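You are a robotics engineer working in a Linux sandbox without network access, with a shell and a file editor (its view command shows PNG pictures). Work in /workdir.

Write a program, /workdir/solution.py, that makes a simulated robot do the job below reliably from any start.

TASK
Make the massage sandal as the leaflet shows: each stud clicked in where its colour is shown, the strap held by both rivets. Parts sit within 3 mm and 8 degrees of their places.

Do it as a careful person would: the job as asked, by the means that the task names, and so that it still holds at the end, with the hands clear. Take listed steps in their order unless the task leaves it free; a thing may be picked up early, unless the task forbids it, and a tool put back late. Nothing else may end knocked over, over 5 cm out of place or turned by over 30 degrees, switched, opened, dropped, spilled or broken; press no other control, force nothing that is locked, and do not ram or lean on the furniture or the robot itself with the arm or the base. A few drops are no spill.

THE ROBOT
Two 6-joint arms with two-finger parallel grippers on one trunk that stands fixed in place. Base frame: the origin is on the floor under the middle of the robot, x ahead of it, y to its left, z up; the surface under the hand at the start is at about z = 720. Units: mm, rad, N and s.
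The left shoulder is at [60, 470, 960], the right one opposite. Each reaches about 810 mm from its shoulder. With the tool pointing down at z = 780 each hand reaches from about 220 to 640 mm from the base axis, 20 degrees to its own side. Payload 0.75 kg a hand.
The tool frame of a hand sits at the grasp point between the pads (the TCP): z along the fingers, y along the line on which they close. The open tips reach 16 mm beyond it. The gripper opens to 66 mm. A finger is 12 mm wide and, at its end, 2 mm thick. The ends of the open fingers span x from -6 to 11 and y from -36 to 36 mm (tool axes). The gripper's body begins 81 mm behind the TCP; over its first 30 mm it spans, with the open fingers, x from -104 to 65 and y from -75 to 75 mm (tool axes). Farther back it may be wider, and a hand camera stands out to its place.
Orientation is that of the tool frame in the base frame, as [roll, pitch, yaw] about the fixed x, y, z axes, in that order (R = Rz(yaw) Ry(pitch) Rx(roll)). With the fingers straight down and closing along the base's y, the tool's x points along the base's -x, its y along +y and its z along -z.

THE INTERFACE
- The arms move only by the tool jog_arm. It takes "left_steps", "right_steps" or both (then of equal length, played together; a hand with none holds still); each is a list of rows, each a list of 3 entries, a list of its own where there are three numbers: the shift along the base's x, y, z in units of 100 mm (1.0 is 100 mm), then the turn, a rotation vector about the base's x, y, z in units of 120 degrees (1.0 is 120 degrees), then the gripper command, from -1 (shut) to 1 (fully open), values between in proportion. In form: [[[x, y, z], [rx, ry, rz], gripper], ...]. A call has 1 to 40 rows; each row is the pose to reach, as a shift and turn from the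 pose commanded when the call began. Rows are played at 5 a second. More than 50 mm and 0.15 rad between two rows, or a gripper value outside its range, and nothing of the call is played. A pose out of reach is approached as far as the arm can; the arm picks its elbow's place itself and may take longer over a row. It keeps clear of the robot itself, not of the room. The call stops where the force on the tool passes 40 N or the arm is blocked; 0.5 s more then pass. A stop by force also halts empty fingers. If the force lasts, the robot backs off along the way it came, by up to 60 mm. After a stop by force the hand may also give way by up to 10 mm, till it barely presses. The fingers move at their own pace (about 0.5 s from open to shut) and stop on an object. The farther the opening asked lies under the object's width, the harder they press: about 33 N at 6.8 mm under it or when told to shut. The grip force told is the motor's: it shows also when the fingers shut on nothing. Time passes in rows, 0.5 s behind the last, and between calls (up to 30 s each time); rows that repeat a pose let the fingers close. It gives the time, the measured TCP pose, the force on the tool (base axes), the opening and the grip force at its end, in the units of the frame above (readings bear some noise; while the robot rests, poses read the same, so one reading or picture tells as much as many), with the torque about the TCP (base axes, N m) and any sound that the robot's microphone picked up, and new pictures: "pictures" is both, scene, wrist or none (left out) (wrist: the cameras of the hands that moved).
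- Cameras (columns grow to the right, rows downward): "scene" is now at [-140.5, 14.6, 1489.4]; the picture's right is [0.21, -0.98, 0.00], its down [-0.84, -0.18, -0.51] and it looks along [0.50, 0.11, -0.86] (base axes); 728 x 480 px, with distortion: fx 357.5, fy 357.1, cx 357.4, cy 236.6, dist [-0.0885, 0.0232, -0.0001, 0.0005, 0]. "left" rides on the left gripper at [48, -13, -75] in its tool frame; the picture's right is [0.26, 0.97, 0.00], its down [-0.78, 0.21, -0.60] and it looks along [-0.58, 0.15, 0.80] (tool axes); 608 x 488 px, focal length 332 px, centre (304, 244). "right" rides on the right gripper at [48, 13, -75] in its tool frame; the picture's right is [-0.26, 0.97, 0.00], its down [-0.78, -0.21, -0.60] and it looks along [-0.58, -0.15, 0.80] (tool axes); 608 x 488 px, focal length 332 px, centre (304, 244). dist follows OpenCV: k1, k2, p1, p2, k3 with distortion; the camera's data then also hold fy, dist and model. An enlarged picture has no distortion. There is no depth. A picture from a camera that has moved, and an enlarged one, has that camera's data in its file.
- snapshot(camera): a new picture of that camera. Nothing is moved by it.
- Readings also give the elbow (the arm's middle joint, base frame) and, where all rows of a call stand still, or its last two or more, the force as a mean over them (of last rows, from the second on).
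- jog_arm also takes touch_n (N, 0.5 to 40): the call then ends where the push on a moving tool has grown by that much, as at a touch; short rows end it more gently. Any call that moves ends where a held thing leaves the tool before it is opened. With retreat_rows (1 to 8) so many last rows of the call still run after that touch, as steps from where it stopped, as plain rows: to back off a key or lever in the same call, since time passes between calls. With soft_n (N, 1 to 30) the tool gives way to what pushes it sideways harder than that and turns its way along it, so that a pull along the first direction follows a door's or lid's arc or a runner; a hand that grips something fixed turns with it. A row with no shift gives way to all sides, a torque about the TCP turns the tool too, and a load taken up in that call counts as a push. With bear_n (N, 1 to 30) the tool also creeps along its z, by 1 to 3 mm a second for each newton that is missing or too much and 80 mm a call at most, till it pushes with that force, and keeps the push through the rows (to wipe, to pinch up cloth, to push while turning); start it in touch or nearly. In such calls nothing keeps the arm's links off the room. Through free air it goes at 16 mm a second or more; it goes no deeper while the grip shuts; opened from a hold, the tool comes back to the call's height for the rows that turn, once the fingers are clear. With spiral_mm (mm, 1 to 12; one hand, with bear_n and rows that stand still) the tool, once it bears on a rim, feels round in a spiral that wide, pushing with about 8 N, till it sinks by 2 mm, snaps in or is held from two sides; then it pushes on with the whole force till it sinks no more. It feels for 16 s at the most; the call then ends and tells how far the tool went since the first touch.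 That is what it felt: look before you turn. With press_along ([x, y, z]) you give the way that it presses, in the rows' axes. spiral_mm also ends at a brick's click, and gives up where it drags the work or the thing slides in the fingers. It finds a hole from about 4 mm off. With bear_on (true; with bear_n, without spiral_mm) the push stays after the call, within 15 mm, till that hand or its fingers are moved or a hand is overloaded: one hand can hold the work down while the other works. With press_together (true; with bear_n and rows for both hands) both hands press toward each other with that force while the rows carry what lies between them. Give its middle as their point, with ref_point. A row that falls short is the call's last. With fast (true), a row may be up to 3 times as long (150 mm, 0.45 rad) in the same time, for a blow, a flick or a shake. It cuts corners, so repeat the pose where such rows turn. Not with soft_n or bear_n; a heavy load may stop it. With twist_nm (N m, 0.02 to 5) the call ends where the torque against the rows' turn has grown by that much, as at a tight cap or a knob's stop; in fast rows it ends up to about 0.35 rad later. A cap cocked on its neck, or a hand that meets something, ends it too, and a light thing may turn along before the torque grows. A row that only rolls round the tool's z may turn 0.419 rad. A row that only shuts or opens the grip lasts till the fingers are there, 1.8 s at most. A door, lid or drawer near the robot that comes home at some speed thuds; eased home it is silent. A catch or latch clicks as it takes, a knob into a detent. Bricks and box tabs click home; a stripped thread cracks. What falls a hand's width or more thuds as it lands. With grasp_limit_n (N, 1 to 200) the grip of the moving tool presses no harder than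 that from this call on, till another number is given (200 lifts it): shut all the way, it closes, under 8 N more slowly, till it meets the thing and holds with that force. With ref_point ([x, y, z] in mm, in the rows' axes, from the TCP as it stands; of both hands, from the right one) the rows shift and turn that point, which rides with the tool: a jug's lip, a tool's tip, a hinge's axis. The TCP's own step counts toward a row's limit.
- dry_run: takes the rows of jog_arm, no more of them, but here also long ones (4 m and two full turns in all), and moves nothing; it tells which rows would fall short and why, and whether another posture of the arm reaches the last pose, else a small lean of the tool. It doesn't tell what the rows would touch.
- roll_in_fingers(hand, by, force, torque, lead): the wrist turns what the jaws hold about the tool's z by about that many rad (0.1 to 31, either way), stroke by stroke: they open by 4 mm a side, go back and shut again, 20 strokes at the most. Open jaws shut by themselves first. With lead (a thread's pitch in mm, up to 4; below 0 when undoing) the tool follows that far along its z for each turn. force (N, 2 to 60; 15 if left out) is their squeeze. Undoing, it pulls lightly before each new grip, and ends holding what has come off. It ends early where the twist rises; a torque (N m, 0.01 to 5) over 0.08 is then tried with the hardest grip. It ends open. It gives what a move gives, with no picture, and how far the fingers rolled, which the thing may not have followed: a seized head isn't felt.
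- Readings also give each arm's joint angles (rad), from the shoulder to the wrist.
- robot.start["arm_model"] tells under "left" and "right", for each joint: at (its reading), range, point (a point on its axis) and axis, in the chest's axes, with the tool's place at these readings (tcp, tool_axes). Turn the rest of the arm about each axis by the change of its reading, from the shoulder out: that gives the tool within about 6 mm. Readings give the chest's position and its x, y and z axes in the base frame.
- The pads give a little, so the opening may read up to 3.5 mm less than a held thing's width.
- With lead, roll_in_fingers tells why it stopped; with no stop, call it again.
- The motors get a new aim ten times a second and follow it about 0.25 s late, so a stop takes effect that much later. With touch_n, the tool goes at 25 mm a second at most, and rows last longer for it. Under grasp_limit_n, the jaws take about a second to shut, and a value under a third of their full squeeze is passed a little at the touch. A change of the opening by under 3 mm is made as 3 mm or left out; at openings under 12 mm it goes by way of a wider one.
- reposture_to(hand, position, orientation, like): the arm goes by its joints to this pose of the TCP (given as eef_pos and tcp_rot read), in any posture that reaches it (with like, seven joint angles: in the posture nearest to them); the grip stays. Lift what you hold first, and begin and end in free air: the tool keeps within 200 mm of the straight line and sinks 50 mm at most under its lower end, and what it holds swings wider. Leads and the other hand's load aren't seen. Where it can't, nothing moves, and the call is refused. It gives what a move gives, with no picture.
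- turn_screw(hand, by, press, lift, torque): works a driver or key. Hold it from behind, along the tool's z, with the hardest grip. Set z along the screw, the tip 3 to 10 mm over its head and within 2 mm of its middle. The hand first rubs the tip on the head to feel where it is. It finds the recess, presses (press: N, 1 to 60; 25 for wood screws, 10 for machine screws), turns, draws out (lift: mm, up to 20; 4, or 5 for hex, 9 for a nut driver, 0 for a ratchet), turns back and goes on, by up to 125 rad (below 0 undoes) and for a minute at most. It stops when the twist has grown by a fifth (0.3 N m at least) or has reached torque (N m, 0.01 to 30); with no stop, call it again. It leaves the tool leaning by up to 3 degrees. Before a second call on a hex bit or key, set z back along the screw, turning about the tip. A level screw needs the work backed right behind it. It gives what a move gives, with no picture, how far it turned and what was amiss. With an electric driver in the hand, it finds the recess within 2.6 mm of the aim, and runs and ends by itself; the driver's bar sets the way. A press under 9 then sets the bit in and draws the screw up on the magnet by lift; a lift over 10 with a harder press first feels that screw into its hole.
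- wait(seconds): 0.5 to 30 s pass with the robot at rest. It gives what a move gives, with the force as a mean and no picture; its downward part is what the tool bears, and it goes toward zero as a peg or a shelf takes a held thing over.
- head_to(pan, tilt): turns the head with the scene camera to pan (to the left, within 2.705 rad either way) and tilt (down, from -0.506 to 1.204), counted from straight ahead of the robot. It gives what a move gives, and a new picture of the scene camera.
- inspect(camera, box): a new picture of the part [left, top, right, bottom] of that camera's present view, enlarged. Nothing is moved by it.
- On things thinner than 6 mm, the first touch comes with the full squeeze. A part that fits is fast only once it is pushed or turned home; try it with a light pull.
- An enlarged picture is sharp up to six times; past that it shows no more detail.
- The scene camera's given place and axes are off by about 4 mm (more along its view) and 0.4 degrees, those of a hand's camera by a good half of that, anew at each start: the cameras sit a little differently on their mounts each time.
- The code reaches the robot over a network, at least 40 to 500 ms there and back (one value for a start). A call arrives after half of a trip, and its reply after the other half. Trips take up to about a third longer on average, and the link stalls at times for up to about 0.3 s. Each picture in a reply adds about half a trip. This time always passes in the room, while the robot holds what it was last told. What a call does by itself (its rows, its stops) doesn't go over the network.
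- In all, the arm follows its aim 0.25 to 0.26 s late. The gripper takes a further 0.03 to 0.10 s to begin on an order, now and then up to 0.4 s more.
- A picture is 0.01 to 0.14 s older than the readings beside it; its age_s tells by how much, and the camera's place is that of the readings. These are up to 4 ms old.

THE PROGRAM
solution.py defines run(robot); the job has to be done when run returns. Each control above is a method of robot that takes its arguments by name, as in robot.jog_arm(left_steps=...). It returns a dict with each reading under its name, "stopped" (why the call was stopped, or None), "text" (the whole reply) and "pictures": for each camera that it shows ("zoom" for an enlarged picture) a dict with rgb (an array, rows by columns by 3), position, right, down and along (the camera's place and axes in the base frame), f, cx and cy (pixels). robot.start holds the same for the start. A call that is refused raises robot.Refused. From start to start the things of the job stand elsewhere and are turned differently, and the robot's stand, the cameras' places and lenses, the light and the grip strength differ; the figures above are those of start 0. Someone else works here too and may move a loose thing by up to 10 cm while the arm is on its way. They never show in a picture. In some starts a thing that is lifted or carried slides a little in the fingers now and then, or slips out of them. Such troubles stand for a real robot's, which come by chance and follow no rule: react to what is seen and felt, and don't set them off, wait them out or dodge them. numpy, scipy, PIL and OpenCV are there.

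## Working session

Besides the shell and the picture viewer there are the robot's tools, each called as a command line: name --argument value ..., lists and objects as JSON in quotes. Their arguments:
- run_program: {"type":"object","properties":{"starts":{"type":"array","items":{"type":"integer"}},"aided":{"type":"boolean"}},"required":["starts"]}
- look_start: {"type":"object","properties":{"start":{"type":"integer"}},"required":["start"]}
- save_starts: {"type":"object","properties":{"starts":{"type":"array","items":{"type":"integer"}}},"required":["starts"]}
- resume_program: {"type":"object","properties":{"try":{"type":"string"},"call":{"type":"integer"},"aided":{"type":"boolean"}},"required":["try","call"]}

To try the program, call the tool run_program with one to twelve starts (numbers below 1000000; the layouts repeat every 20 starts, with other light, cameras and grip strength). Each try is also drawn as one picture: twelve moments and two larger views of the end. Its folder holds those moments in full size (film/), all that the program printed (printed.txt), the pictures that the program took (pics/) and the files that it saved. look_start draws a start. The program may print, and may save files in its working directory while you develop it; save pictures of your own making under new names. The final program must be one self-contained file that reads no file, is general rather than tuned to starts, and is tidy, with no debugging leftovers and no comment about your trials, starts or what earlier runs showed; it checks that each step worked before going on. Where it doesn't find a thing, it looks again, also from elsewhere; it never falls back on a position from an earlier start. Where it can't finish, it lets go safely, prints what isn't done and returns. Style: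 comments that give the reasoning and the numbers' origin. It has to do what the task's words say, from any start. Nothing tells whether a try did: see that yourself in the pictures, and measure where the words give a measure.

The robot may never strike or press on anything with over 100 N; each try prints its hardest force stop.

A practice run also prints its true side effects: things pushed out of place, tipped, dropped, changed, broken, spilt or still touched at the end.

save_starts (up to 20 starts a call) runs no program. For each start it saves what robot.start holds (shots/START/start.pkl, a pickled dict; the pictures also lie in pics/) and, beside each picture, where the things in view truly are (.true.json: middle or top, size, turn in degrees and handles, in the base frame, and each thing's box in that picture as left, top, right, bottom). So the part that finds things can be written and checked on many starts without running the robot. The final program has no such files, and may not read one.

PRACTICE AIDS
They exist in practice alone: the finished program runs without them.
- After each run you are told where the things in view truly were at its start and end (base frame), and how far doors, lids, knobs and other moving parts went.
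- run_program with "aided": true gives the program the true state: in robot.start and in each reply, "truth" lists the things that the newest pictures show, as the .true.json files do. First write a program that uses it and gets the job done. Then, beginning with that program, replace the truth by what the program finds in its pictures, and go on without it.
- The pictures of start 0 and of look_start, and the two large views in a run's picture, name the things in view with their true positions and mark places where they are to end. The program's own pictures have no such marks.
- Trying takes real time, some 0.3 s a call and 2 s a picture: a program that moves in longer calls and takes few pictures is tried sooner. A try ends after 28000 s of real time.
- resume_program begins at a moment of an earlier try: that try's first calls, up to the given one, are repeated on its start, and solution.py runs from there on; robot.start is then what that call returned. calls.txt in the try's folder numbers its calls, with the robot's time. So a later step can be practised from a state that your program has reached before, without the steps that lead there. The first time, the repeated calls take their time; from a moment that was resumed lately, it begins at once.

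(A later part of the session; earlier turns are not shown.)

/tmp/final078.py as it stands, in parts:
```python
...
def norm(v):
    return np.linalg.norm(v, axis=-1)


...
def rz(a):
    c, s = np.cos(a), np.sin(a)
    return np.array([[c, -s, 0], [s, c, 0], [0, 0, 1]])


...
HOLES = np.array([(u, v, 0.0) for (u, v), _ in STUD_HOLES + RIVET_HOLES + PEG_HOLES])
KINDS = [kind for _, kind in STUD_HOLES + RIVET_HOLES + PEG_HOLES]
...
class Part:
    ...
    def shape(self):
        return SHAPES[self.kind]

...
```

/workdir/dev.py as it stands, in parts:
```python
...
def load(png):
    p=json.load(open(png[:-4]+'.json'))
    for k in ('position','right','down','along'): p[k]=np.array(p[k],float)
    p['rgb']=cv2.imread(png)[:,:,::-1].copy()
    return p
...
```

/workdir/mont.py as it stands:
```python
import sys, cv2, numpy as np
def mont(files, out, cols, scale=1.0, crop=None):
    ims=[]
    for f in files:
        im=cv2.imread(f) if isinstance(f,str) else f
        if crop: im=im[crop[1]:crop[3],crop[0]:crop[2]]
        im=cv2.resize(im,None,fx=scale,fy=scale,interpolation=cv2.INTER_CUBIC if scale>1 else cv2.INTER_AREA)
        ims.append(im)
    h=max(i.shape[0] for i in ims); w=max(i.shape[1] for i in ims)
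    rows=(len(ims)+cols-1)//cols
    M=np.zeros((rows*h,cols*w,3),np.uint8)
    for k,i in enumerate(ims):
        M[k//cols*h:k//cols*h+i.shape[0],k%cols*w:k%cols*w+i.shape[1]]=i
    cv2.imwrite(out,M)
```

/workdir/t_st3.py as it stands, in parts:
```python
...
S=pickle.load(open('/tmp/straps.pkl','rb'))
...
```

run_program --starts '[7011,7012,7013,7014,7015,7016,7017,7018,7019,7020,7021,7022]'

```text
start 7011: the program ran to its end; ended at 1735 s after 875 calls; force stops 0; side effects: none; picture: runs/078_start7011/film.png
truly, at the start (base frame, mm): wooden sandal sole middle [541.0, -60.0, 742.0], turned 30.0 degrees; black sandal strap middle [327.0, -162.0, 763.0], turned 98.0 degrees; large red massage stud middle [392.0, 40.0, 740.0], turned 180.0 degrees; medium yellow massage stud middle [315.0, 171.0, 738.0], turned -79.0 degrees; small blue massage stud middle [420.0, -310.0, 746.0], turned -90.0 degrees; large red massage stud middle [477.0, -257.0, 741.0], turned 171.0 degrees; medium yellow massage stud middle [529.0, 84.0, 738.0], turned -21.0 degrees; small blue massage stud middle [313.0, 57.0, 736.0], turned -73.0 degrees; medium yellow massage stud middle [502.0, -354.0, 738.0], turned -55.0 degrees; large red massage stud middle [510.0, 149.0, 741.0], turned 169.0 degrees; medium yellow massage stud middle [420.0, -360.0, 746.0], turned -90.0 degrees; small blue massage stud middle [420.0, 160.0, 746.0], turned -90.0 degrees; brass rivet middle [370.0, -310.0, 743.0], turned -90.0 degrees; brass rivet middle [281.0, -337.0, 736.0], turned -52.0 degrees; grey work board middle [410.0, -100.0, 732.0], turned -90.0 degrees
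truly, at the end (base frame, mm): wooden sandal sole middle [388.0, -60.0, 742.0], turned -8.0 degrees; black sandal strap middle [412.0, -65.0, 780.0], turned -8.0 degrees; large red massage stud middle [474.0, -47.0, 756.0], turned 118.0 degrees; medium yellow massage stud middle [314.0, -31.0, 756.0], turned 59.0 degrees; small blue massage stud middle [502.0, -69.0, 755.0], turned -150.0 degrees; large red massage stud middle [279.0, -44.0, 756.0], turned -76.0 degrees; medium yellow massage stud middle [425.0, -67.0, 756.0], turned 93.0 degrees; small blue massage stud middle [386.0, -62.0, 755.0], turned -62.0 degrees; large red massage stud middle [348.0, -38.0, 756.0], turned 125.0 degrees; medium yellow massage stud middle [345.0, -75.0, 756.0], turned -150.0 degrees; small blue massage stud middle [308.0, -67.0, 755.0], turned 151.0 degrees; brass rivet middle [389.0, -22.0, 756.0], turned 164.0 degrees; brass rivet middle [379.0, -100.0, 756.0], turned 135.0 degrees
Done: ten studs and both rivets have clicked in.

start 7012: the program ran to its end; ended at 1690 s after 844 calls; force stops 0; side effects: none; picture: runs/078_start7012/film.png
truly, at the start (base frame, mm): wooden sandal sole middle [539.0, 26.0, 742.0], turned -74.0 degrees; black sandal strap middle [338.0, -32.0, 763.0], turned -138.0 degrees; large red massage stud middle [408.0, 142.0, 740.0], turned -1.0 degrees; medium yellow massage stud middle [380.0, 295.0, 738.0], turned -92.0 degrees; small blue massage stud middle [416.0, -208.0, 746.0], turned -90.0 degrees; large red massage stud middle [520.0, -228.0, 741.0], turned -44.0 degrees; medium yellow massage stud middle [537.0, 231.0, 738.0], turned -55.0 degrees; small blue massage stud middle [363.0, 157.0, 736.0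], turned 39.0 degrees; medium yellow massage stud middle [466.0, -258.0, 746.0], turned -90.0 degrees; large red massage stud middle [546.0, 288.0, 741.0], turned 129.0 degrees; medium yellow massage stud middle [448.0, -297.0, 738.0], turned -37.0 degrees; small blue massage stud middle [418.0, 262.0, 746.0], turned -90.0 degrees; brass rivet middle [366.0, -208.0, 743.0], turned -90.0 degrees; brass rivet middle [351.0, -314.0, 736.0], turned -57.0 degrees; grey work board middle [407.0, 2.0, 732.0], turned -90.0 degrees
truly, at the end (base frame, mm): wooden sandal sole middle [396.0, -73.0, 742.0], turned -26.0 degrees; black sandal strap middle [417.0, -86.0, 780.0], turned -26.0 degrees; large red massage stud middle [364.0, -40.0, 756.0], turned 58.0 degrees; medium yellow massage stud middle [428.0, -91.0, 756.0], turned -91.0 degrees; small blue massage stud middle [501.0, -117.0, 755.0], turned -179.0 degrees; medium yellow massage stud middle [349.0, -74.0, 756.0], turned -91.0 degrees; small blue massage stud middle [392.0, -75.0, 755.0], turned -91.0 degrees; medium yellow massage stud middle [461.0, -124.0, 756.0], turned 165.0 degrees; large red massage stud middle [296.0, -25.0, 756.0], turned 84.0 degrees; medium yellow massage stud middle [333.0, -23.0, 756.0], turned -90.0 degrees; small blue massage stud middle [317.0, -56.0, 755.0], turned 166.0 degrees; brass rivet middle [374.0, -108.0, 756.0], turned 102.0 degrees; brass rivet middle [408.0, -38.0, 756.0], turned 168.0 degrees
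Done: ten studs and both rivets have clicked in.

start 7013: the program ran to its end; ended at 1980 s after 1066 calls; force stops 1, the hardest at 57 N; side effects: none; picture: runs/078_start7013/film.png
truly, at the start (base frame, mm): wooden sandal sole middle [552.0, -169.0, 742.0], turned 51.0 degrees; black sandal strap middle [353.0, -90.0, 763.0], turned -101.0 degrees; large red massage stud middle [420.0, 10.0, 747.0], turned -90.0 degrees; medium yellow massage stud middle [315.0, 82.0, 738.0], turned -73.0 degrees; small blue massage stud middle [420.0, -410.0, 746.0], turned -90.0 degrees; large red massage stud middle [525.0, -396.0, 741.0], turned 47.0 degrees; medium yellow massage stud middle [523.0, 19.0, 738.0], turned -5.0 degrees; small blue massage stud middle [350.0, -21.0, 736.0], turned -43.0 degrees; medium yellow massage stud middle [494.0, -500.0, 738.0], turned 46.0 degrees; large red massage stud middle [493.0, 94.0, 741.0], turned 0.0 degrees; medium yellow massage stud middle [440.0, -493.0, 738.0], turned -32.0 degrees; small blue massage stud middle [454.0, 106.0, 736.0], turned 42.0 degrees; brass rivet middle [394.0, -379.0, 736.0], turned 27.0 degrees; brass rivet middle [322.0, -501.0, 736.0], turned -18.0 degrees; grey work board middle [410.0, -200.0, 732.0], turned -90.0 degrees
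truly, at the end (base frame, mm): wooden sandal sole middle [325.0, -135.0, 742.0], turned 95.0 degrees; black sandal strap middle [325.0, -111.0, 780.0], turned 95.0 degrees; large red massage stud middle [336.0, -245.0, 756.0], turned 114.0 degrees; medium yellow massage stud middle [324.0, -98.0, 756.0], turned 110.0 degrees; small blue massage stud middle [351.0, -211.0, 755.0], turned -2.0 degrees; large red massage stud middle [313.0, -179.0, 756.0], turned -154.0 degrees; medium yellow massage stud middle [350.0, -174.0, 756.0], turned 50.0 degrees; small blue massage stud middle [328.0, -137.0, 755.0], turned -55.0 degrees; medium yellow massage stud middle [315.0, -214.0, 756.0], turned 35.0 degrees; large red massage stud middle [293.0, -55.0, 756.0], turned 111.0 degrees; medium yellow massage stud middle [335.0, -53.0, 756.0], turned -96.0 degrees; small blue massage stud middle [308.0, -22.0, 755.0], turned 79.0 degrees; brass rivet middle [289.0, -143.0, 756.0], turned -58.0 degrees; brass rivet middle [366.0, -135.0, 756.0], turned -30.0 degrees
Did not work: it is not where it was
Did not work: no part that is still needed can be taken
Did not work: the right arm was stopped: stopped in row 5 (right hand): the force on the tool passed its limit at 57 N (the reading
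Done: ten studs and both rivets have clicked in.

start 7014: the program ran to its end; ended at 2321 s after 1191 calls; force stops 0; side effects: none; picture: runs/078_start7014/film.png
truly, at the start (base frame, mm): wooden sandal sole middle [540.0, 19.0, 742.0], turned -50.0 degrees; black sandal strap middle [313.0, 19.0, 763.0], turned -112.0 degrees; large red massage stud middle [420.0, 210.0, 747.0], turned -90.0 degrees; medium yellow massage stud middle [327.0, 285.0, 738.0], turned -126.0 degrees; small blue massage stud middle [420.0, -210.0, 746.0], turned -90.0 degrees; large red massage stud middle [517.0, -237.0, 741.0], turned -36.0 degrees; medium yellow massage stud middle [470.0, 210.0, 746.0], turned -90.0 degrees; small blue massage stud middle [273.0, 237.0, 736.0], turned 64.0 degrees; medium yellow massage stud middle [488.0, -293.0, 738.0], turned 69.0 degrees; large red massage stud middle [491.0, 312.0, 741.0], turned -63.0 degrees; medium yellow massage stud middle [420.0, -260.0, 746.0], turned -90.0 degrees; small blue massage stud middle [399.0, 306.0, 736.0], turned -141.0 degrees; brass rivet middle [370.0, -210.0, 743.0], turned -90.0 degrees; brass rivet middle [296.0, -282.0, 736.0], turned -153.0 degrees; grey work board middle [410.0, 0.0, 732.0], turned -90.0 degrees; pale blue toothbrush middle [715.0, 291.0, 727.0], turned 95.0 degrees
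truly, at the end (base frame, mm): wooden sandal sole middle [356.0, -46.0, 742.0], turned 62.0 degrees; black sandal strap middle [369.0, -25.0, 780.0], turned 62.0 degrees; large red massage stud middle [321.0, -76.0, 756.0], turned -163.0 degrees; medium yellow massage stud middle [355.0, -92.0, 756.0], turned -19.0 degrees; small blue massage stud middle [404.0, 57.0, 755.0], turned -109.0 degrees; large red massage stud middle [374.0, 39.0, 756.0], turned -119.0 degrees; medium yellow massage stud middle [303.0, -106.0, 756.0], turned -124.0 degrees; small blue massage stud middle [357.0, -49.0, 755.0], turned 101.0 degrees; large red massage stud middle [304.0, -143.0, 756.0], turned -171.0 degrees; medium yellow massage stud middle [410.0, 17.0, 756.0], turned -152.0 degrees; small blue massage stud middle [336.0, -124.0, 755.0], turned 27.0 degrees; brass rivet middle [390.0, -69.0, 756.0], turned -148.0 degrees; brass rivet middle [321.0, -32.0, 756.0], turned -62.0 degrees
Done: ten studs and both rivets have clicked in.

start 7015: the program ran to its end; ended at 2255 s after 1035 calls; force stops 1, the hardest at 40 N; side effects: none; picture: runs/078_start7015/film.png
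truly, at the start (base frame, mm): wooden sandal sole middle [534.0, -66.0, 742.0], turned -46.0 degrees; black sandal strap middle [321.0, -84.0, 763.0], turned -109.0 degrees; large red massage stud middle [420.0, 160.0, 747.0], turned -90.0 degrees; medium yellow massage stud middle [356.0, 256.0, 738.0], turned 58.0 degrees; small blue massage stud middle [420.0, -260.0, 746.0], turned -90.0 degrees; large red massage stud middle [498.0, -270.0, 741.0], turned -166.0 degrees; medium yellow massage stud middle [526.0, 161.0, 738.0], turned 36.0 degrees; small blue massage stud middle [325.0, 94.0, 736.0], turned 59.0 degrees; medium yellow massage stud middle [443.0, -367.0, 738.0], turned 63.0 degrees; large red massage stud middle [467.0, 281.0, 731.0], turned 54.0 degrees; medium yellow massage stud middle [385.0, -340.0, 738.0], turned -120.0 degrees; small blue massage stud middle [394.0, 251.0, 736.0], turned 41.0 degrees; brass rivet middle [338.0, -296.0, 736.0], turned 98.0 degrees; brass rivet middle [292.0, -368.0, 736.0], turned -61.0 degrees; grey work board middle [410.0, -50.0, 732.0], turned -90.0 degrees
truly, at the end (base frame, mm): wooden sandal sole middle [409.0, -65.0, 742.0], turned -44.0 degrees; black sandal strap middle [425.0, -84.0, 780.0], turned -44.0 degrees; large red massage stud middle [389.0, -23.0, 756.0], turned 165.0 degrees; medium yellow massage stud middle [434.0, -92.0, 756.0], turned -76.0 degrees; small blue massage stud middle [405.0, -65.0, 755.0], turned -119.0 degrees; large red massage stud middle [485.0, -105.0, 756.0], turned 24.0 degrees; medium yellow massage stud middle [365.0, 3.0, 756.0], turned 91.0 degrees; small blue massage stud middle [494.0, -140.0, 755.0], turned -76.0 degrees; medium yellow massage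 stud middle [454.0, -134.0, 756.0], turned -73.0 degrees; large red massage stud middle [330.0, 12.0, 756.0], turned 89.0 degrees; medium yellow massage stud middle [365.0, -51.0, 756.0], turned -106.0 degrees; small blue massage stud middle [339.0, -24.0, 755.0], turned -46.0 degrees; brass rivet middle [432.0, -35.0, 756.0], turned 179.0 degrees; brass rivet middle [377.0, -91.0, 756.0], turned 167.0 degrees
Done: ten studs and both rivets have clicked in.

start 7016: the program ran to its end; ended at 2442 s after 1158 calls; force stops 2, the hardest at 45 N; side effects: none; picture: runs/078_start7016/film.png
truly, at the start (base frame, mm): wooden sandal sole middle [553.0, -103.0, 742.0], turned -30.0 degrees; black sandal strap middle [328.0, 28.0, 763.0], turned -91.0 degrees; large red massage stud middle [431.0, 99.0, 741.0], turned -55.0 degrees; medium yellow massage stud middle [337.0, 223.0, 738.0], turned -96.0 degrees; small blue massage stud middle [420.0, -268.0, 746.0], turned -91.0 degrees; large red massage stud middle [470.0, -269.0, 747.0], turned -91.0 degrees; medium yellow massage stud middle [507.0, 164.0, 738.0], turned 49.0 degrees; small blue massage stud middle [352.0, 118.0, 736.0], turned 48.0 degrees; medium yellow massage stud middle [511.0, -332.0, 738.0], turned -52.0 degrees; large red massage stud middle [513.0, 245.0, 741.0], turned -175.0 degrees; medium yellow massage stud middle [419.0, -318.0, 746.0], turned -91.0 degrees; small blue massage stud middle [401.0, 259.0, 736.0], turned 12.0 degrees; brass rivet middle [307.0, -285.0, 736.0], turned 83.0 degrees; brass rivet middle [338.0, -310.0, 736.0], turned 30.0 degrees; grey work board middle [412.0, -58.0, 732.0], turned -91.0 degrees
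truly, at the end (base frame, mm): wooden sandal sole middle [392.0, -84.0, 742.0], turned -9.0 degrees; black sandal strap middle [416.0, -90.0, 780.0], turned -9.0 degrees; large red massage stud middle [284.0, -67.0, 756.0], turned 89.0 degrees; medium yellow massage stud middle [428.0, -92.0, 756.0], turned 106.0 degrees; small blue massage stud middle [390.0, -87.0, 755.0], turned -89.0 degrees; large red massage stud middle [352.0, -62.0, 756.0], turned -119.0 degrees; medium yellow massage stud middle [318.0, -54.0, 756.0], turned 90.0 degrees; small blue massage stud middle [506.0, -97.0, 755.0], turned -60.0 degrees; large red massage stud middle [478.0, -74.0, 756.0], turned 88.0 degrees; medium yellow massage stud middle [348.0, -98.0, 756.0], turned 32.0 degrees; small blue massage stud middle [312.0, -91.0, 755.0], turned -101.0 degrees; brass rivet middle [382.0, -124.0, 756.0], turned 136.0 degrees; brass rivet middle [394.0, -47.0, 756.0], turned -170.0 degrees
Did not work: it is not where it was
Done: ten studs and both rivets have clicked in.

start 7017: the program ran to its end; ended at 1604 s after 829 calls; force stops 0; side effects: none; picture: runs/078_start7017/film.png
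truly, at the start (base frame, mm): wooden sandal sole middle [531.0, 32.0, 742.0], turned -71.0 degrees; black sandal strap middle [344.0, -5.0, 763.0], turned -85.0 degrees; large red massage stud middle [403.0, 157.0, 741.0], turned 63.0 degrees; medium yellow massage stud middle [323.0, 268.0, 738.0], turned 65.0 degrees; small blue massage stud middle [420.0, -210.0, 746.0], turned -90.0 degrees; large red massage stud middle [470.0, -210.0, 747.0], turned -90.0 degrees; medium yellow massage stud middle [470.0, 210.0, 746.0], turned -90.0 degrees; small blue massage stud middle [370.0, 210.0, 746.0], turned -90.0 degrees; medium yellow massage stud middle [550.0, -232.0, 738.0], turned -48.0 degrees; large red massage stud middle [526.0, 276.0, 741.0], turned -26.0 degrees; medium yellow massage stud middle [423.0, -286.0, 740.0], turned -27.0 degrees; small blue massage stud middle [420.0, 260.0, 746.0], turned -90.0 degrees; brass rivet middle [347.0, -184.0, 736.0], turned -75.0 degrees; brass rivet middle [355.0, -306.0, 736.0], turned 52.0 degrees; grey work board middle [410.0, 0.0, 732.0], turned -90.0 degrees; pale blue toothbrush middle [715.0, 291.0, 727.0], turned 95.0 degrees
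truly, at the end (base frame, mm): wooden sandal sole middle [364.0, -33.0, 742.0], turned -41.0 degrees; black sandal strap middle [381.0, -52.0, 780.0], turned -41.0 degrees; large red massage stud middle [281.0, 39.0, 756.0], turned -135.0 degrees; medium yellow massage stud middle [413.0, -100.0, 756.0], turned 135.0 degrees; small blue massage stud middle [454.0, -103.0, 755.0], turned 163.0 degrees; large red massage stud middle [442.0, -70.0, 756.0], turned 178.0 degrees; medium yellow massage stud middle [317.0, 31.0, 756.0], turned -163.0 degrees; small blue massage stud middle [292.0, 4.0, 755.0], turned 93.0 degrees; medium yellow massage stud middle [390.0, -59.0, 756.0], turned -92.0 degrees; large red massage stud middle [342.0, 7.0, 756.0], turned -74.0 degrees; medium yellow massage stud middle [319.0, -22.0, 756.0], turned 104.0 degrees; small blue massage stud middle [360.0, -34.0, 755.0], turned -180.0 degrees; brass rivet middle [334.0, -62.0, 756.0], turned 105.0 degrees; brass rivet middle [385.0, -3.0, 756.0], turned 167.0 degrees
Done: ten studs and both rivets have clicked in.

start 7018: the program ran to its end; ended at 1665 s after 897 calls; force stops 0; side effects: none; picture: runs/078_start7018/film.png
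truly, at the start (base frame, mm): wooden sandal sole middle [530.0, 36.0, 742.0], turned -91.0 degrees; black sandal strap middle [294.0, -21.0, 758.0], turned 97.0 degrees; large red massage stud middle [444.0, 193.0, 741.0], turned -129.0 degrees; medium yellow massage stud middle [315.0, 297.0, 738.0], turned -99.0 degrees; small blue massage stud middle [424.0, -175.0, 746.0], turned -90.0 degrees; large red massage stud middle [552.0, -172.0, 741.0], turned 127.0 degrees; medium yellow massage stud middle [505.0, 249.0, 738.0], turned 14.0 degrees; small blue massage stud middle [311.0, 198.0, 736.0], turned -93.0 degrees; medium yellow massage stud middle [522.0, -268.0, 738.0], turned -7.0 degrees; large red massage stud middle [475.0, 326.0, 741.0], turned -134.0 degrees; medium yellow massage stud middle [424.0, -225.0, 746.0], turned -90.0 degrees; small blue massage stud middle [420.0, 295.0, 746.0], turned -90.0 degrees; brass rivet middle [394.0, -150.0, 736.0], turned -63.0 degrees; brass rivet middle [328.0, -200.0, 736.0], turned 27.0 degrees; grey work board middle [412.0, 35.0, 732.0], turned -90.0 degrees; pale blue toothbrush middle [715.0, 341.0, 727.0], turned 95.0 degrees
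truly, at the end (base frame, mm): wooden sandal sole middle [387.0, 86.0, 742.0], turned -16.0 degrees; black sandal strap middle [410.0, 77.0, 780.0], turned -16.0 degrees; large red massage stud middle [350.0, 113.0, 756.0], turned 52.0 degrees; medium yellow massage stud middle [422.0, 74.0, 756.0], turned 91.0 degrees; small blue massage stud middle [306.0, 89.0, 755.0], turned -132.0 degrees; medium yellow massage stud middle [341.0, 77.0, 756.0], turned 150.0 degrees; small blue massage stud middle [384.0, 84.0, 755.0], turned 62.0 degrees; medium yellow massage stud middle [317.0, 125.0, 756.0], turned 93.0 degrees; large red massage stud middle [281.0, 116.0, 756.0], turned 138.0 degrees; small blue massage stud middle [498.0, 60.0, 755.0], turned 168.0 degrees; brass rivet middle [371.0, 48.0, 756.0], turned -107.0 degrees; brass rivet middle [393.0, 123.0, 756.0], turned 138.0 degrees
Done: ten studs and both rivets have clicked in.

start 7019: the program ran to its end; ended at 2119 s after 946 calls; force stops 0; side effects: none; picture: runs/078_start7019/film.png
truly, at the start (base frame, mm): wooden sandal sole middle [501.0, -11.0, 742.0], turned -105.0 degrees; black sandal strap middle [287.0, -15.0, 760.0], turned -54.0 degrees; large red massage stud middle [389.0, 153.0, 741.0], turned 43.0 degrees; medium yellow massage stud middle [313.0, 269.0, 738.0], turned -33.0 degrees; small blue massage stud middle [415.0, -213.0, 746.0], turned -90.0 degrees; large red massage stud middle [465.0, -213.0, 747.0], turned -90.0 degrees; medium yellow massage stud middle [504.0, 221.0, 738.0], turned 43.0 degrees; small blue massage stud middle [318.0, 144.0, 736.0], turned -103.0 degrees; medium yellow massage stud middle [542.0, -307.0, 738.0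], turned 58.0 degrees; large red massage stud middle [469.0, 257.0, 747.0], turned -90.0 degrees; medium yellow massage stud middle [385.0, -307.0, 738.0], turned 21.0 degrees; small blue massage stud middle [420.0, 287.0, 736.0], turned 49.0 degrees; brass rivet middle [335.0, -242.0, 736.0], turned 49.0 degrees; brass rivet middle [365.0, -262.0, 743.0], turned -90.0 degrees; grey work board middle [407.0, -3.0, 732.0], turned -90.0 degrees
truly, at the end (base frame, mm): wooden sandal sole middle [371.0, -105.0, 742.0], turned -150.0 degrees; black sandal strap middle [349.0, -116.0, 780.0], turned -150.0 degrees; large red massage stud middle [466.0, -50.0, 756.0], turned 56.0 degrees; medium yellow massage stud middle [448.0, -81.0, 756.0], turned -44.0 degrees; small blue massage stud middle [429.0, -49.0, 755.0], turned 166.0 degrees; large red massage stud middle [311.0, -167.0, 756.0], turned 53.0 degrees; medium yellow massage stud middle [396.0, -66.0, 756.0], turned 105.0 degrees; small blue massage stud middle [371.0, -101.0, 755.0], turned -92.0 degrees; medium yellow massage stud middle [292.0, -130.0, 756.0], turned 31.0 degrees; large red massage stud middle [416.0, -97.0, 756.0], turned 163.0 degrees; medium yellow massage stud middle [338.0, -122.0, 756.0], turned -44.0 degrees; small blue massage stud middle [275.0, -167.0, 755.0], turned -91.0 degrees; brass rivet middle [354.0, -67.0, 756.0], turned 75.0 degrees; brass rivet middle [393.0, -135.0, 756.0], turned -19.0 degrees
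Did not work: it is not where it was
Done: ten studs and both rivets have clicked in.

start 7020: the program ran to its end; ended at 1938 s after 1034 calls; force stops 0; side effects: none; picture: runs/078_start7020/film.png
truly, at the start (base frame, mm): wooden sandal sole middle [501.0, 1.0, 742.0], turned -9.0 degrees; black sandal strap middle [410.0, 233.0, 763.0], turned -158.0 degrees; large red massage stud middle [504.0, 251.0, 741.0], turned -87.0 degrees; medium yellow massage stud middle [391.0, 359.0, 738.0], turned -119.0 degrees; small blue massage stud middle [470.0, -110.0, 746.0], turned -90.0 degrees; large red massage stud middle [520.0, -110.0, 747.0], turned -90.0 degrees; medium yellow massage stud middle [623.0, 327.0, 730.0], turned -3.0 degrees; small blue massage stud middle [420.0, 310.0, 746.0], turned -90.0 degrees; medium yellow massage stud middle [579.0, -147.0, 738.0], turned -137.0 degrees; large red massage stud middle [637.0, 398.0, 731.0], turned 86.0 degrees; medium yellow massage stud middle [470.0, -160.0, 746.0], turned -90.0 degrees; small blue massage stud middle [470.0, 360.0, 746.0], turned -90.0 degrees; brass rivet middle [361.0, -122.0, 736.0], turned 69.0 degrees; brass rivet middle [380.0, -173.0, 736.0], turned 88.0 degrees; grey work board middle [460.0, 100.0, 732.0], turned -90.0 degrees
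truly, at the end (base frame, mm): wooden sandal sole middle [386.0, 120.0, 742.0], turned -59.0 degrees; black sandal strap middle [396.0, 98.0, 780.0], turned -59.0 degrees; large red massage stud middle [377.0, 166.0, 756.0], turned 140.0 degrees; medium yellow massage stud middle [403.0, 88.0, 756.0], turned -177.0 degrees; small blue massage stud middle [382.0, 121.0, 755.0], turned -29.0 degrees; large red massage stud middle [449.0, 62.0, 756.0], turned -26.0 degrees; medium yellow massage stud middle [361.0, 197.0, 756.0], turned 27.0 degrees; small blue massage stud middle [449.0, 26.0, 755.0], turned 172.0 degrees; medium yellow massage stud middle [346.0, 145.0, 756.0], turned -136.0 degrees; large red massage stud middle [329.0, 215.0, 756.0], turned 177.0 degrees; medium yellow massage stud middle [412.0, 42.0, 756.0], turned -101.0 degrees; small blue massage stud middle [329.0, 178.0, 755.0], turned -134.0 degrees; brass rivet middle [415.0, 143.0, 756.0], turned 63.0 degrees; brass rivet middle [348.0, 103.0, 756.0], turned 89.0 degrees
Done: ten studs and both rivets have clicked in.

start 7021: the program ran to its end; ended at 1658 s after 902 calls; force stops 0; side effects: none; picture: runs/078_start7021/film.png
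truly, at the start (base frame, mm): wooden sandal sole middle [472.0, 0.0, 742.0], turned -90.0 degrees; black sandal strap middle [339.0, 54.0, 763.0], turned -18.0 degrees; large red massage stud middle [420.0, 210.0, 747.0], turned -90.0 degrees; medium yellow massage stud middle [370.0, 260.0, 746.0], turned -90.0 degrees; small blue massage stud middle [420.0, -210.0, 746.0], turned -90.0 degrees; large red massage stud middle [540.0, -210.0, 740.0], turned 88.0 degrees; small blue massage stud middle [384.0, 155.0, 736.0], turned 49.0 degrees; medium yellow massage stud middle [517.0, -245.0, 738.0], turned -35.0 degrees; large red massage stud middle [488.0, 319.0, 741.0], turned 81.0 degrees; medium yellow massage stud middle [434.0, -305.0, 738.0], turned 5.0 degrees; small blue massage stud middle [420.0, 260.0, 746.0], turned -90.0 degrees; brass rivet middle [335.0, -180.0, 736.0], turned 5.0 degrees; brass rivet middle [310.0, -242.0, 736.0], turned 19.0 degrees; grey work board middle [410.0, 0.0, 732.0], turned -90.0 degrees; pale blue toothbrush middle [715.0, 291.0, 727.0], turned 95.0 degrees; cream brush cup middle [610.0, -370.0, 768.0], turned -90.0 degrees
truly, at the end (base frame, mm): wooden sandal sole middle [405.0, 48.0, 742.0], turned -133.0 degrees; black sandal strap middle [387.0, 31.0, 780.0], turned -133.0 degrees; large red massage stud middle [481.0, 128.0, 756.0], turned -119.0 degrees; medium yellow massage stud middle [472.0, 92.0, 756.0], turned -147.0 degrees; small blue massage stud middle [331.0, -39.0, 755.0], turned 163.0 degrees; large red massage stud middle [366.0, -29.0, 756.0], turned 59.0 degrees; medium yellow massage stud middle [418.0, 92.0, 756.0], turned -166.0 degrees; small blue massage stud middle [405.0, 51.0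, 755.0], turned -169.0 degrees; medium yellow massage stud middle [378.0, 22.0, 756.0], turned -105.0 degrees; large red massage stud middle [446.0, 68.0, 756.0], turned 20.0 degrees; medium yellow massage stud middle [337.0, 1.0, 756.0], turned -15.0 degrees; small blue massage stud middle [445.0, 118.0, 755.0], turned -119.0 degrees; brass rivet middle [378.0, 79.0, 756.0], turned 32.0 degrees; brass rivet middle [435.0, 25.0, 756.0], turned 90.0 degrees
Did not work: the fingers do not get round a brass part
Done: ten studs and both rivets have clicked in.

start 7022: the program ran to its end; ended at 1476 s after 867 calls; force stops 0; side effects: none; picture: runs/078_start7022/film.png
truly, at the start (base frame, mm): wooden sandal sole middle [471.0, 10.0, 742.0], turned -91.0 degrees; black sandal strap middle [308.0, 48.0, 763.0], turned -58.0 degrees; large red massage stud middle [397.0, 186.0, 741.0], turned -123.0 degrees; medium yellow massage stud middle [336.0, 274.0, 738.0], turned -139.0 degrees; small blue massage stud middle [415.0, -199.0, 746.0], turned -91.0 degrees; large red massage stud middle [508.0, -199.0, 741.0], turned 17.0 degrees; medium yellow massage stud middle [472.0, 220.0, 746.0], turned -91.0 degrees; small blue massage stud middle [322.0, 181.0, 736.0], turned 172.0 degrees; medium yellow massage stud middle [563.0, -219.0, 730.0], turned 25.0 degrees; large red massage stud middle [538.0, 252.0, 741.0], turned -135.0 degrees; medium yellow massage stud middle [404.0, -288.0, 738.0], turned -125.0 degrees; small blue massage stud middle [435.0, 317.0, 736.0], turned -63.0 degrees; brass rivet middle [365.0, -198.0, 743.0], turned -91.0 degrees; brass rivet middle [334.0, -216.0, 736.0], turned 134.0 degrees; grey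 work board middle [409.0, 11.0, 732.0], turned -91.0 degrees; pale blue toothbrush middle [715.0, 291.0, 727.0], turned 95.0 degrees
truly, at the end (base frame, mm): wooden sandal sole middle [357.0, -47.0, 742.0], turned -46.0 degrees; black sandal strap middle [372.0, -66.0, 780.0], turned -45.0 degrees; large red massage stud middle [432.0, -90.0, 756.0], turned 118.0 degrees; medium yellow massage stud middle [381.0, -75.0, 756.0], turned 60.0 degrees; small blue massage stud middle [289.0, -5.0, 755.0], turned -76.0 degrees; large red massage stud middle [338.0, -5.0, 756.0], turned 152.0 degrees; medium yellow massage stud middle [315.0, 21.0, 756.0], turned -169.0 degrees; small blue massage stud middle [440.0, -125.0, 755.0], turned -75.0 degrees; medium yellow massage stud middle [313.0, -32.0, 756.0], turned 45.0 degrees; large red massage stud middle [280.0, 32.0, 756.0], turned 29.0 degrees; medium yellow massage stud middle [400.0, -118.0, 756.0], turned 166.0 degrees; small blue massage stud middle [353.0, -48.0, 755.0], turned 106.0 degrees; brass rivet middle [324.0, -73.0, 756.0], turned 89.0 degrees; brass rivet middle [380.0, -19.0, 756.0], turned 165.0 degrees; horsehair polish brush middle [600.0, -680.0, 738.0], turned -78.0 degrees
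Did not work: the sole is not where it was
Did not work: the sole is not where it was
Done: ten studs and both rivets have clicked in.
```

```bash
cd /workdir && cmp solution.py /tmp/final078.py && cmp solution.py runs/078_start7022/solution.py && echo same && cat > /tmp/meas.py <<'EOF'
import numpy as np, sys
sys.path.insert(0,'/workdir'); import solution as S
E={
7011:((388,-60,-8),(412,-65,780,-8),'r474,-47,756 y314,-31,756 b502,-69,755 r279,-44,756 y425,-67,756 b386,-62,755 r348,-38,756 y345,-75,756 b308,-67,755 m389,-22,756 m379,-100,756'),
7012:((396,-73,-26),(417,-86,780,-26),'r364,-40,756 y428,-91,756 b501,-117,755 y349,-74,756 b392,-75,755 y461,-124,756 r296,-25,756 y333,-23,756 b317,-56,755 m374,-108,756 m408,-38,756'),
7013:((325,-135,95),(325,-111,780,95),'r336,-245,756 y324,-98,756 b351,-211,755 r313,-179,756 y350,-174,756 b328,-137,755 y315,-214,756 r293,-55,756 y335,-53,756 b308,-22,755 m289,-143,756 m366,-135,756'),
7014:((356,-46,62),(369,-25,780,62),'r321,-76,756 y355,-92,756 b404,57,755 r374,39,756 y303,-106,756 b357,-49,755 r304,-143,756 y410,17,756 b336,-124,755 m390,-69,756 m321,-32,756'),
7015:((409,-65,-44),(425,-84,780,-44),'r389,-23,756 y434,-92,756 b405,-65,755 r485,-105,756 y365,3,756 b494,-140,755 y454,-134,756 r330,12,756 y365,-51,756 b339,-24,755 m432,-35,756 m377,-91,756'),
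7016:((392,-84,-9),(416,-90,780,-9),'r284,-67,756 y428,-92,756 b390,-87,755 r352,-62,756 y318,-54,756 b506,-97,755 r478,-74,756 y348,-98,756 b312,-91,755 m382,-124,756 m394,-47,756'),
7017:((364,-33,-41),(381,-52,780,-41),'r281,39,756 y413,-100,756 b454,-103,755 r442,-70,756 y317,31,756 b292,4,755 y390,-59,756 r342,7,756 y319,-22,756 b360,-34,755 m334,-62,756 m385,-3,756'),
7018:((387,86,-16),(410,77,780,-16),'r350,113,756 y422,74,756 b306,89,755 y341,77,756 b384,84,755 y317,125,756 r281,116,756 b498,60,755 m371,48,756 m393,123,756'),
7019:((371,-105,-150),(349,-116,780,-150),'r466,-50,756 y448,-81,756 b429,-49,755 r311,-167,756 y396,-66,756 b371,-101,755 y292,-130,756 r416,-97,756 y338,-122,756 b275,-167,755 m354,-67,756 m393,-135,756'),
7020:((386,120,-59),(396,98,780,-59),'r377,166,756 y403,88,756 b382,121,755 r449,62,756 y361,197,756 b449,26,755 y346,145,756 r329,215,756 y412,42,756 b329,178,755 m415,143,756 m348,103,756'),
7021:((405,48,-133),(387,31,780,-133),'r481,128,756 y472,92,756 b331,-39,755 r366,-29,756 y418,92,756 b405,51,755 y378,22,756 r446,68,756 y337,1,756 b445,118,755 m378,79,756 m435,25,756'),
7022:((357,-47,-46),(372,-66,780,-45),'r432,-90,756 y381,-75,756 b289,-5,755 r338,-5,756 y315,21,756 b440,-125,755 y313,-32,756 r280,32,756 y400,-118,756 b353,-48,755 m324,-73,756 m380,-19,756')}
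K=dict(r='red',y='yellow',b='blue',m='brass')
for s,(so,st,ps) in E.items():
    R=S.rz(np.radians(so[2]))[:2,:2]; d=[];ks=[]
    for p in ps.split():
        v=np.array(p[1:].split(','),float); l=(v[:2]-so[:2])@R
        k=min((k for k in range(12) if S.KINDS[k]==K[p[0]]),key=lambda k:np.linalg.norm(S.HOLES[k,:2]-l)); ks.append(k); d.append(l-S.HOLES[k,:2])
    d=np.array(d); print(s,'frame offset',d.mean(0).round(1),'worst',np.linalg.norm(d-d.mean(0),axis=1).max().round(1),'strap',((np.array(st[:2])-so[:2])@R).round(1),st[3]-so[2],'unlisted',sorted(set(range(12))-set(ks)))
EOF
python3 /tmp/meas.py; ls runs/078_start7013/pics | wc -l; ls runs/078_start7013/pics | sed -n '1,6p'; grep -n -i "stop" runs/078_start701[356]/calls.txt | cut -c1-220; cat pm.py
```

```text
same
7011 frame offset [ 2.3 -1.4] worst 0.6 strap [24.5 -1.6] 0 unlisted [8]
7012 frame offset [ 1.5 -2.2] worst 0.9 strap [24.6 -2.5] 0 unlisted [7]
7013 frame offset [ 1.9 -2.1] worst 1.4 strap [23.9 -2.1] 0 unlisted []
7014 frame offset [ 1.9 -1.7] worst 0.6 strap [24.6 -1.6] 0 unlisted [6]
7015 frame offset [ 1.4 -1.9] worst 1.0 strap [24.7 -2.6] 0 unlisted []
7016 frame offset [ 2.2 -2.3] worst 0.8 strap [24.6 -2.2] 0 unlisted [8]
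7017 frame offset [ 2.  -2.4] worst 0.6 strap [25.3 -3.2] 0 unlisted []
7018 frame offset [ 1.7 -2.1] worst 0.6 strap [24.6 -2.3] 0 unlisted [7, 8]
7019 frame offset [ 1.9 -2.2] worst 0.6 strap [24.6 -1.5] 0 unlisted []
7020 frame offset [ 1.1 -2.1] worst 0.4 strap [24.  -2.8] 0 unlisted []
7021 frame offset [ 2.  -1.6] worst 1.2 strap [24.7 -1.6] 0 unlisted []
7022 frame offset [ 1.9 -2.5] worst 0.7 strap [24.1 -2.4] 1 unlisted []
872
000_left.json
000_left.png
000_right.json
000_right.png
000_scene.json
000_scene.png
import sys, glob, os, cv2, json, numpy as np
from mont import mont
d, a, b, cols, w = sys.argv[1], int(sys.argv[2]), int(sys.argv[3]), int(sys.argv[4]), int(sys.argv[5])
fs = sorted(glob.glob(f'runs/{d}/pics/*.png'), key=lambda f: int(os.path.basename(f).split('_')[0]))
ims = []
for f in fs:
    n = int(os.path.basename(f).split('_')[0])
    if not a <= n <= b: continue
    j = json.load(open(f[:-4] + '.json'))
    pos = j.get('position') or j.get('camera', {}).get('position')
    if len(sys.argv) <= 6 and pos and pos[2] > 1400: continue
    im = cv2.imread(f); s = w / max(im.shape[:2]); im = cv2.resize(im, None, fx=s, fy=s, interpolation=cv2.INTER_AREA)
    cv2.putText(im, str(n), (2, 12), 0, .45, (0, 255, 255), 1); ims.append(im)
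print(len(ims)); mont(ims, 'v/a.png', cols)
```

```bash
cd /workdir && cat > /tmp/hid.py <<'EOF'
import glob,os,json,cv2,numpy as np,sys
sys.path.insert(0,'/workdir')
from mont import mont
top,bot=[],[]
for s in (7011,7012,7014,7016,7018):
    fs=sorted(glob.glob(f'runs/078_start{s}/pics/*zoom*.png'),key=lambda f:int(os.path.basename(f).split('_')[0]))
    sc=[]
    for f in fs:
        j=json.load(open(f[:-4]+'.json')); j=j.get('camera',j) if isinstance(j.get('camera'),dict) else j
        if j['position'][2]>1400: sc.append((f,j['f']))
    F=np.array([x[1] for x in sc]); wide=np.nonzero(F<1.3*F.min())[0]
    # a survey is: wide, 3 tiles, sole, (strap-sits), (strap)
    first=next(w for w in wide if w+5<len(F) and F[w+5]>1.55*F[w+4])
    for L,w in ((top,first),(bot,wide[-1])):
        im=cv2.imread(sc[w+4][0]); h,wd=im.shape[:2]; c=int(min(h,wd)*.42); im=cv2.resize(im[h//2-c:h//2+c,wd//2-c:wd//2+c],(390,390),interpolation=cv2.INTER_AREA)
        cv2.putText(im,str(s),(4,16),0,.55,(0,255,255),1); L.append(im)
mont(top+bot,'v/a.png',5)
EOF
python3 /tmp/hid.py; cat runs/078_start7013/printed.txt; head -3 runs/078_start7013/calls.txt; cat runs/078_start7013/pics/400_*.json | head -c 700
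```

```text
Did not work: it is not where it was
Did not work: no part that is still needed can be taken
Did not work: the right arm was stopped: stopped in row 5 (right hand): the force on the tool passed its limit at 57 N (the reading
Done: ten studs and both rivets have clicked in.
1 6.4 s jog_arm
2 6.5 s snapshot
3 11.6 s jog_arm
{"position": [-125.5, 0.1, 1507.1], "right": [0.0004, -1.0, 0.0], "down": [-0.7162, -0.0003, -0.6979], "along": [0.6979, 0.0003, -0.7162], "f": 1120.3, "cx": 486.0, "cy": 74.7, "age_s": 0.126}Traceback (most recent call last):
  File "/tmp/hid.py", line 13, in <module>
    first=next(w for w in wide if w+5<len(F) and F[w+5]>1.55*F[w+4])
StopIteration
```

View /workdir/v/a.png

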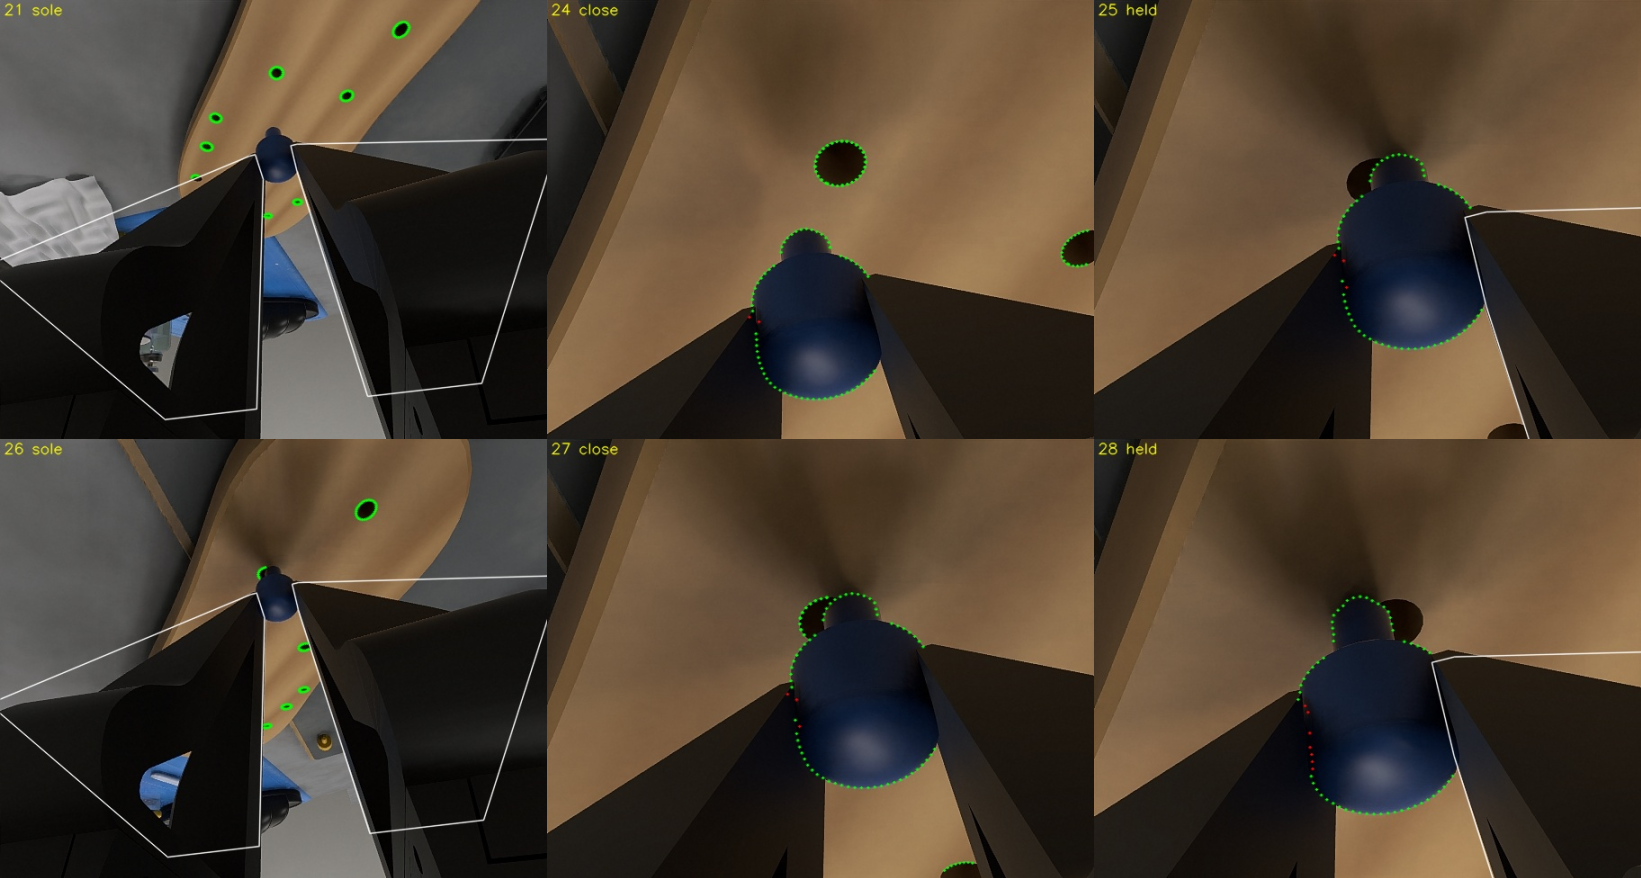

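```bash
cd /workdir && python3 - <<'EOF'
import glob,os,json
fs=sorted(glob.glob('runs/078_start7011/pics/*.png'),key=lambda f:int(os.path.basename(f).split('_')[0]))
out=[]
for f in fs:
    j=json.load(open(f[:-4]+'.json'))
    if j['position'][2]>1400: out.append('%s:%d'%(os.path.basename(f)[:-4],j['f']))
print(' '.join(out[-56:]))
EOF
```

```text
587_zoom:1105 588_zoom:1602 589_zoom:1814 609_zoom:484 610_zoom:1091 611_zoom:1119 612_zoom:1105 613_zoom:1602 614_zoom:1814 648_zoom:484 649_zoom:1091 650_zoom:1119 651_zoom:1105 652_zoom:1602 653_zoom:1814 674_zoom:484 675_zoom:1091 676_zoom:1119 677_zoom:1105 678_zoom:1602 679_zoom:1979 700_zoom:484 701_zoom:1091 702_zoom:1119 703_zoom:1105 704_zoom:1602 705_zoom:1979 729_zoom:484 730_zoom:1091 731_zoom:1119 732_zoom:1105 733_zoom:1602 734_zoom:1979 770_zoom:484 771_zoom:1091 772_zoom:1119 773_zoom:1105 774_zoom:1602 775_zoom:2241 776_zoom:1979 811_zoom:484 812_zoom:1091 813_zoom:1119 814_zoom:1105 815_zoom:1604 816_zoom:2241 874_zoom:484 875_zoom:1091 876_zoom:1119 877_zoom:1105 878_zoom:1604 931_zoom:484 932_zoom:1091 933_zoom:1119 934_zoom:1105 935_zoom:1604
```

```bash
cd /workdir && sed -i 's/first=next(w for w in wide if w+5<len(F) and F\[w+5\]>1.55\*F\[w+4\])/first=[w for w,n in zip(wide,wide[1:]) if n-w>=7 and F[w+5]>0.995*F.max()][-1]/' /tmp/hid.py && rm v/a.png && python3 /tmp/hid.py && echo ok
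```

```text
ok
```

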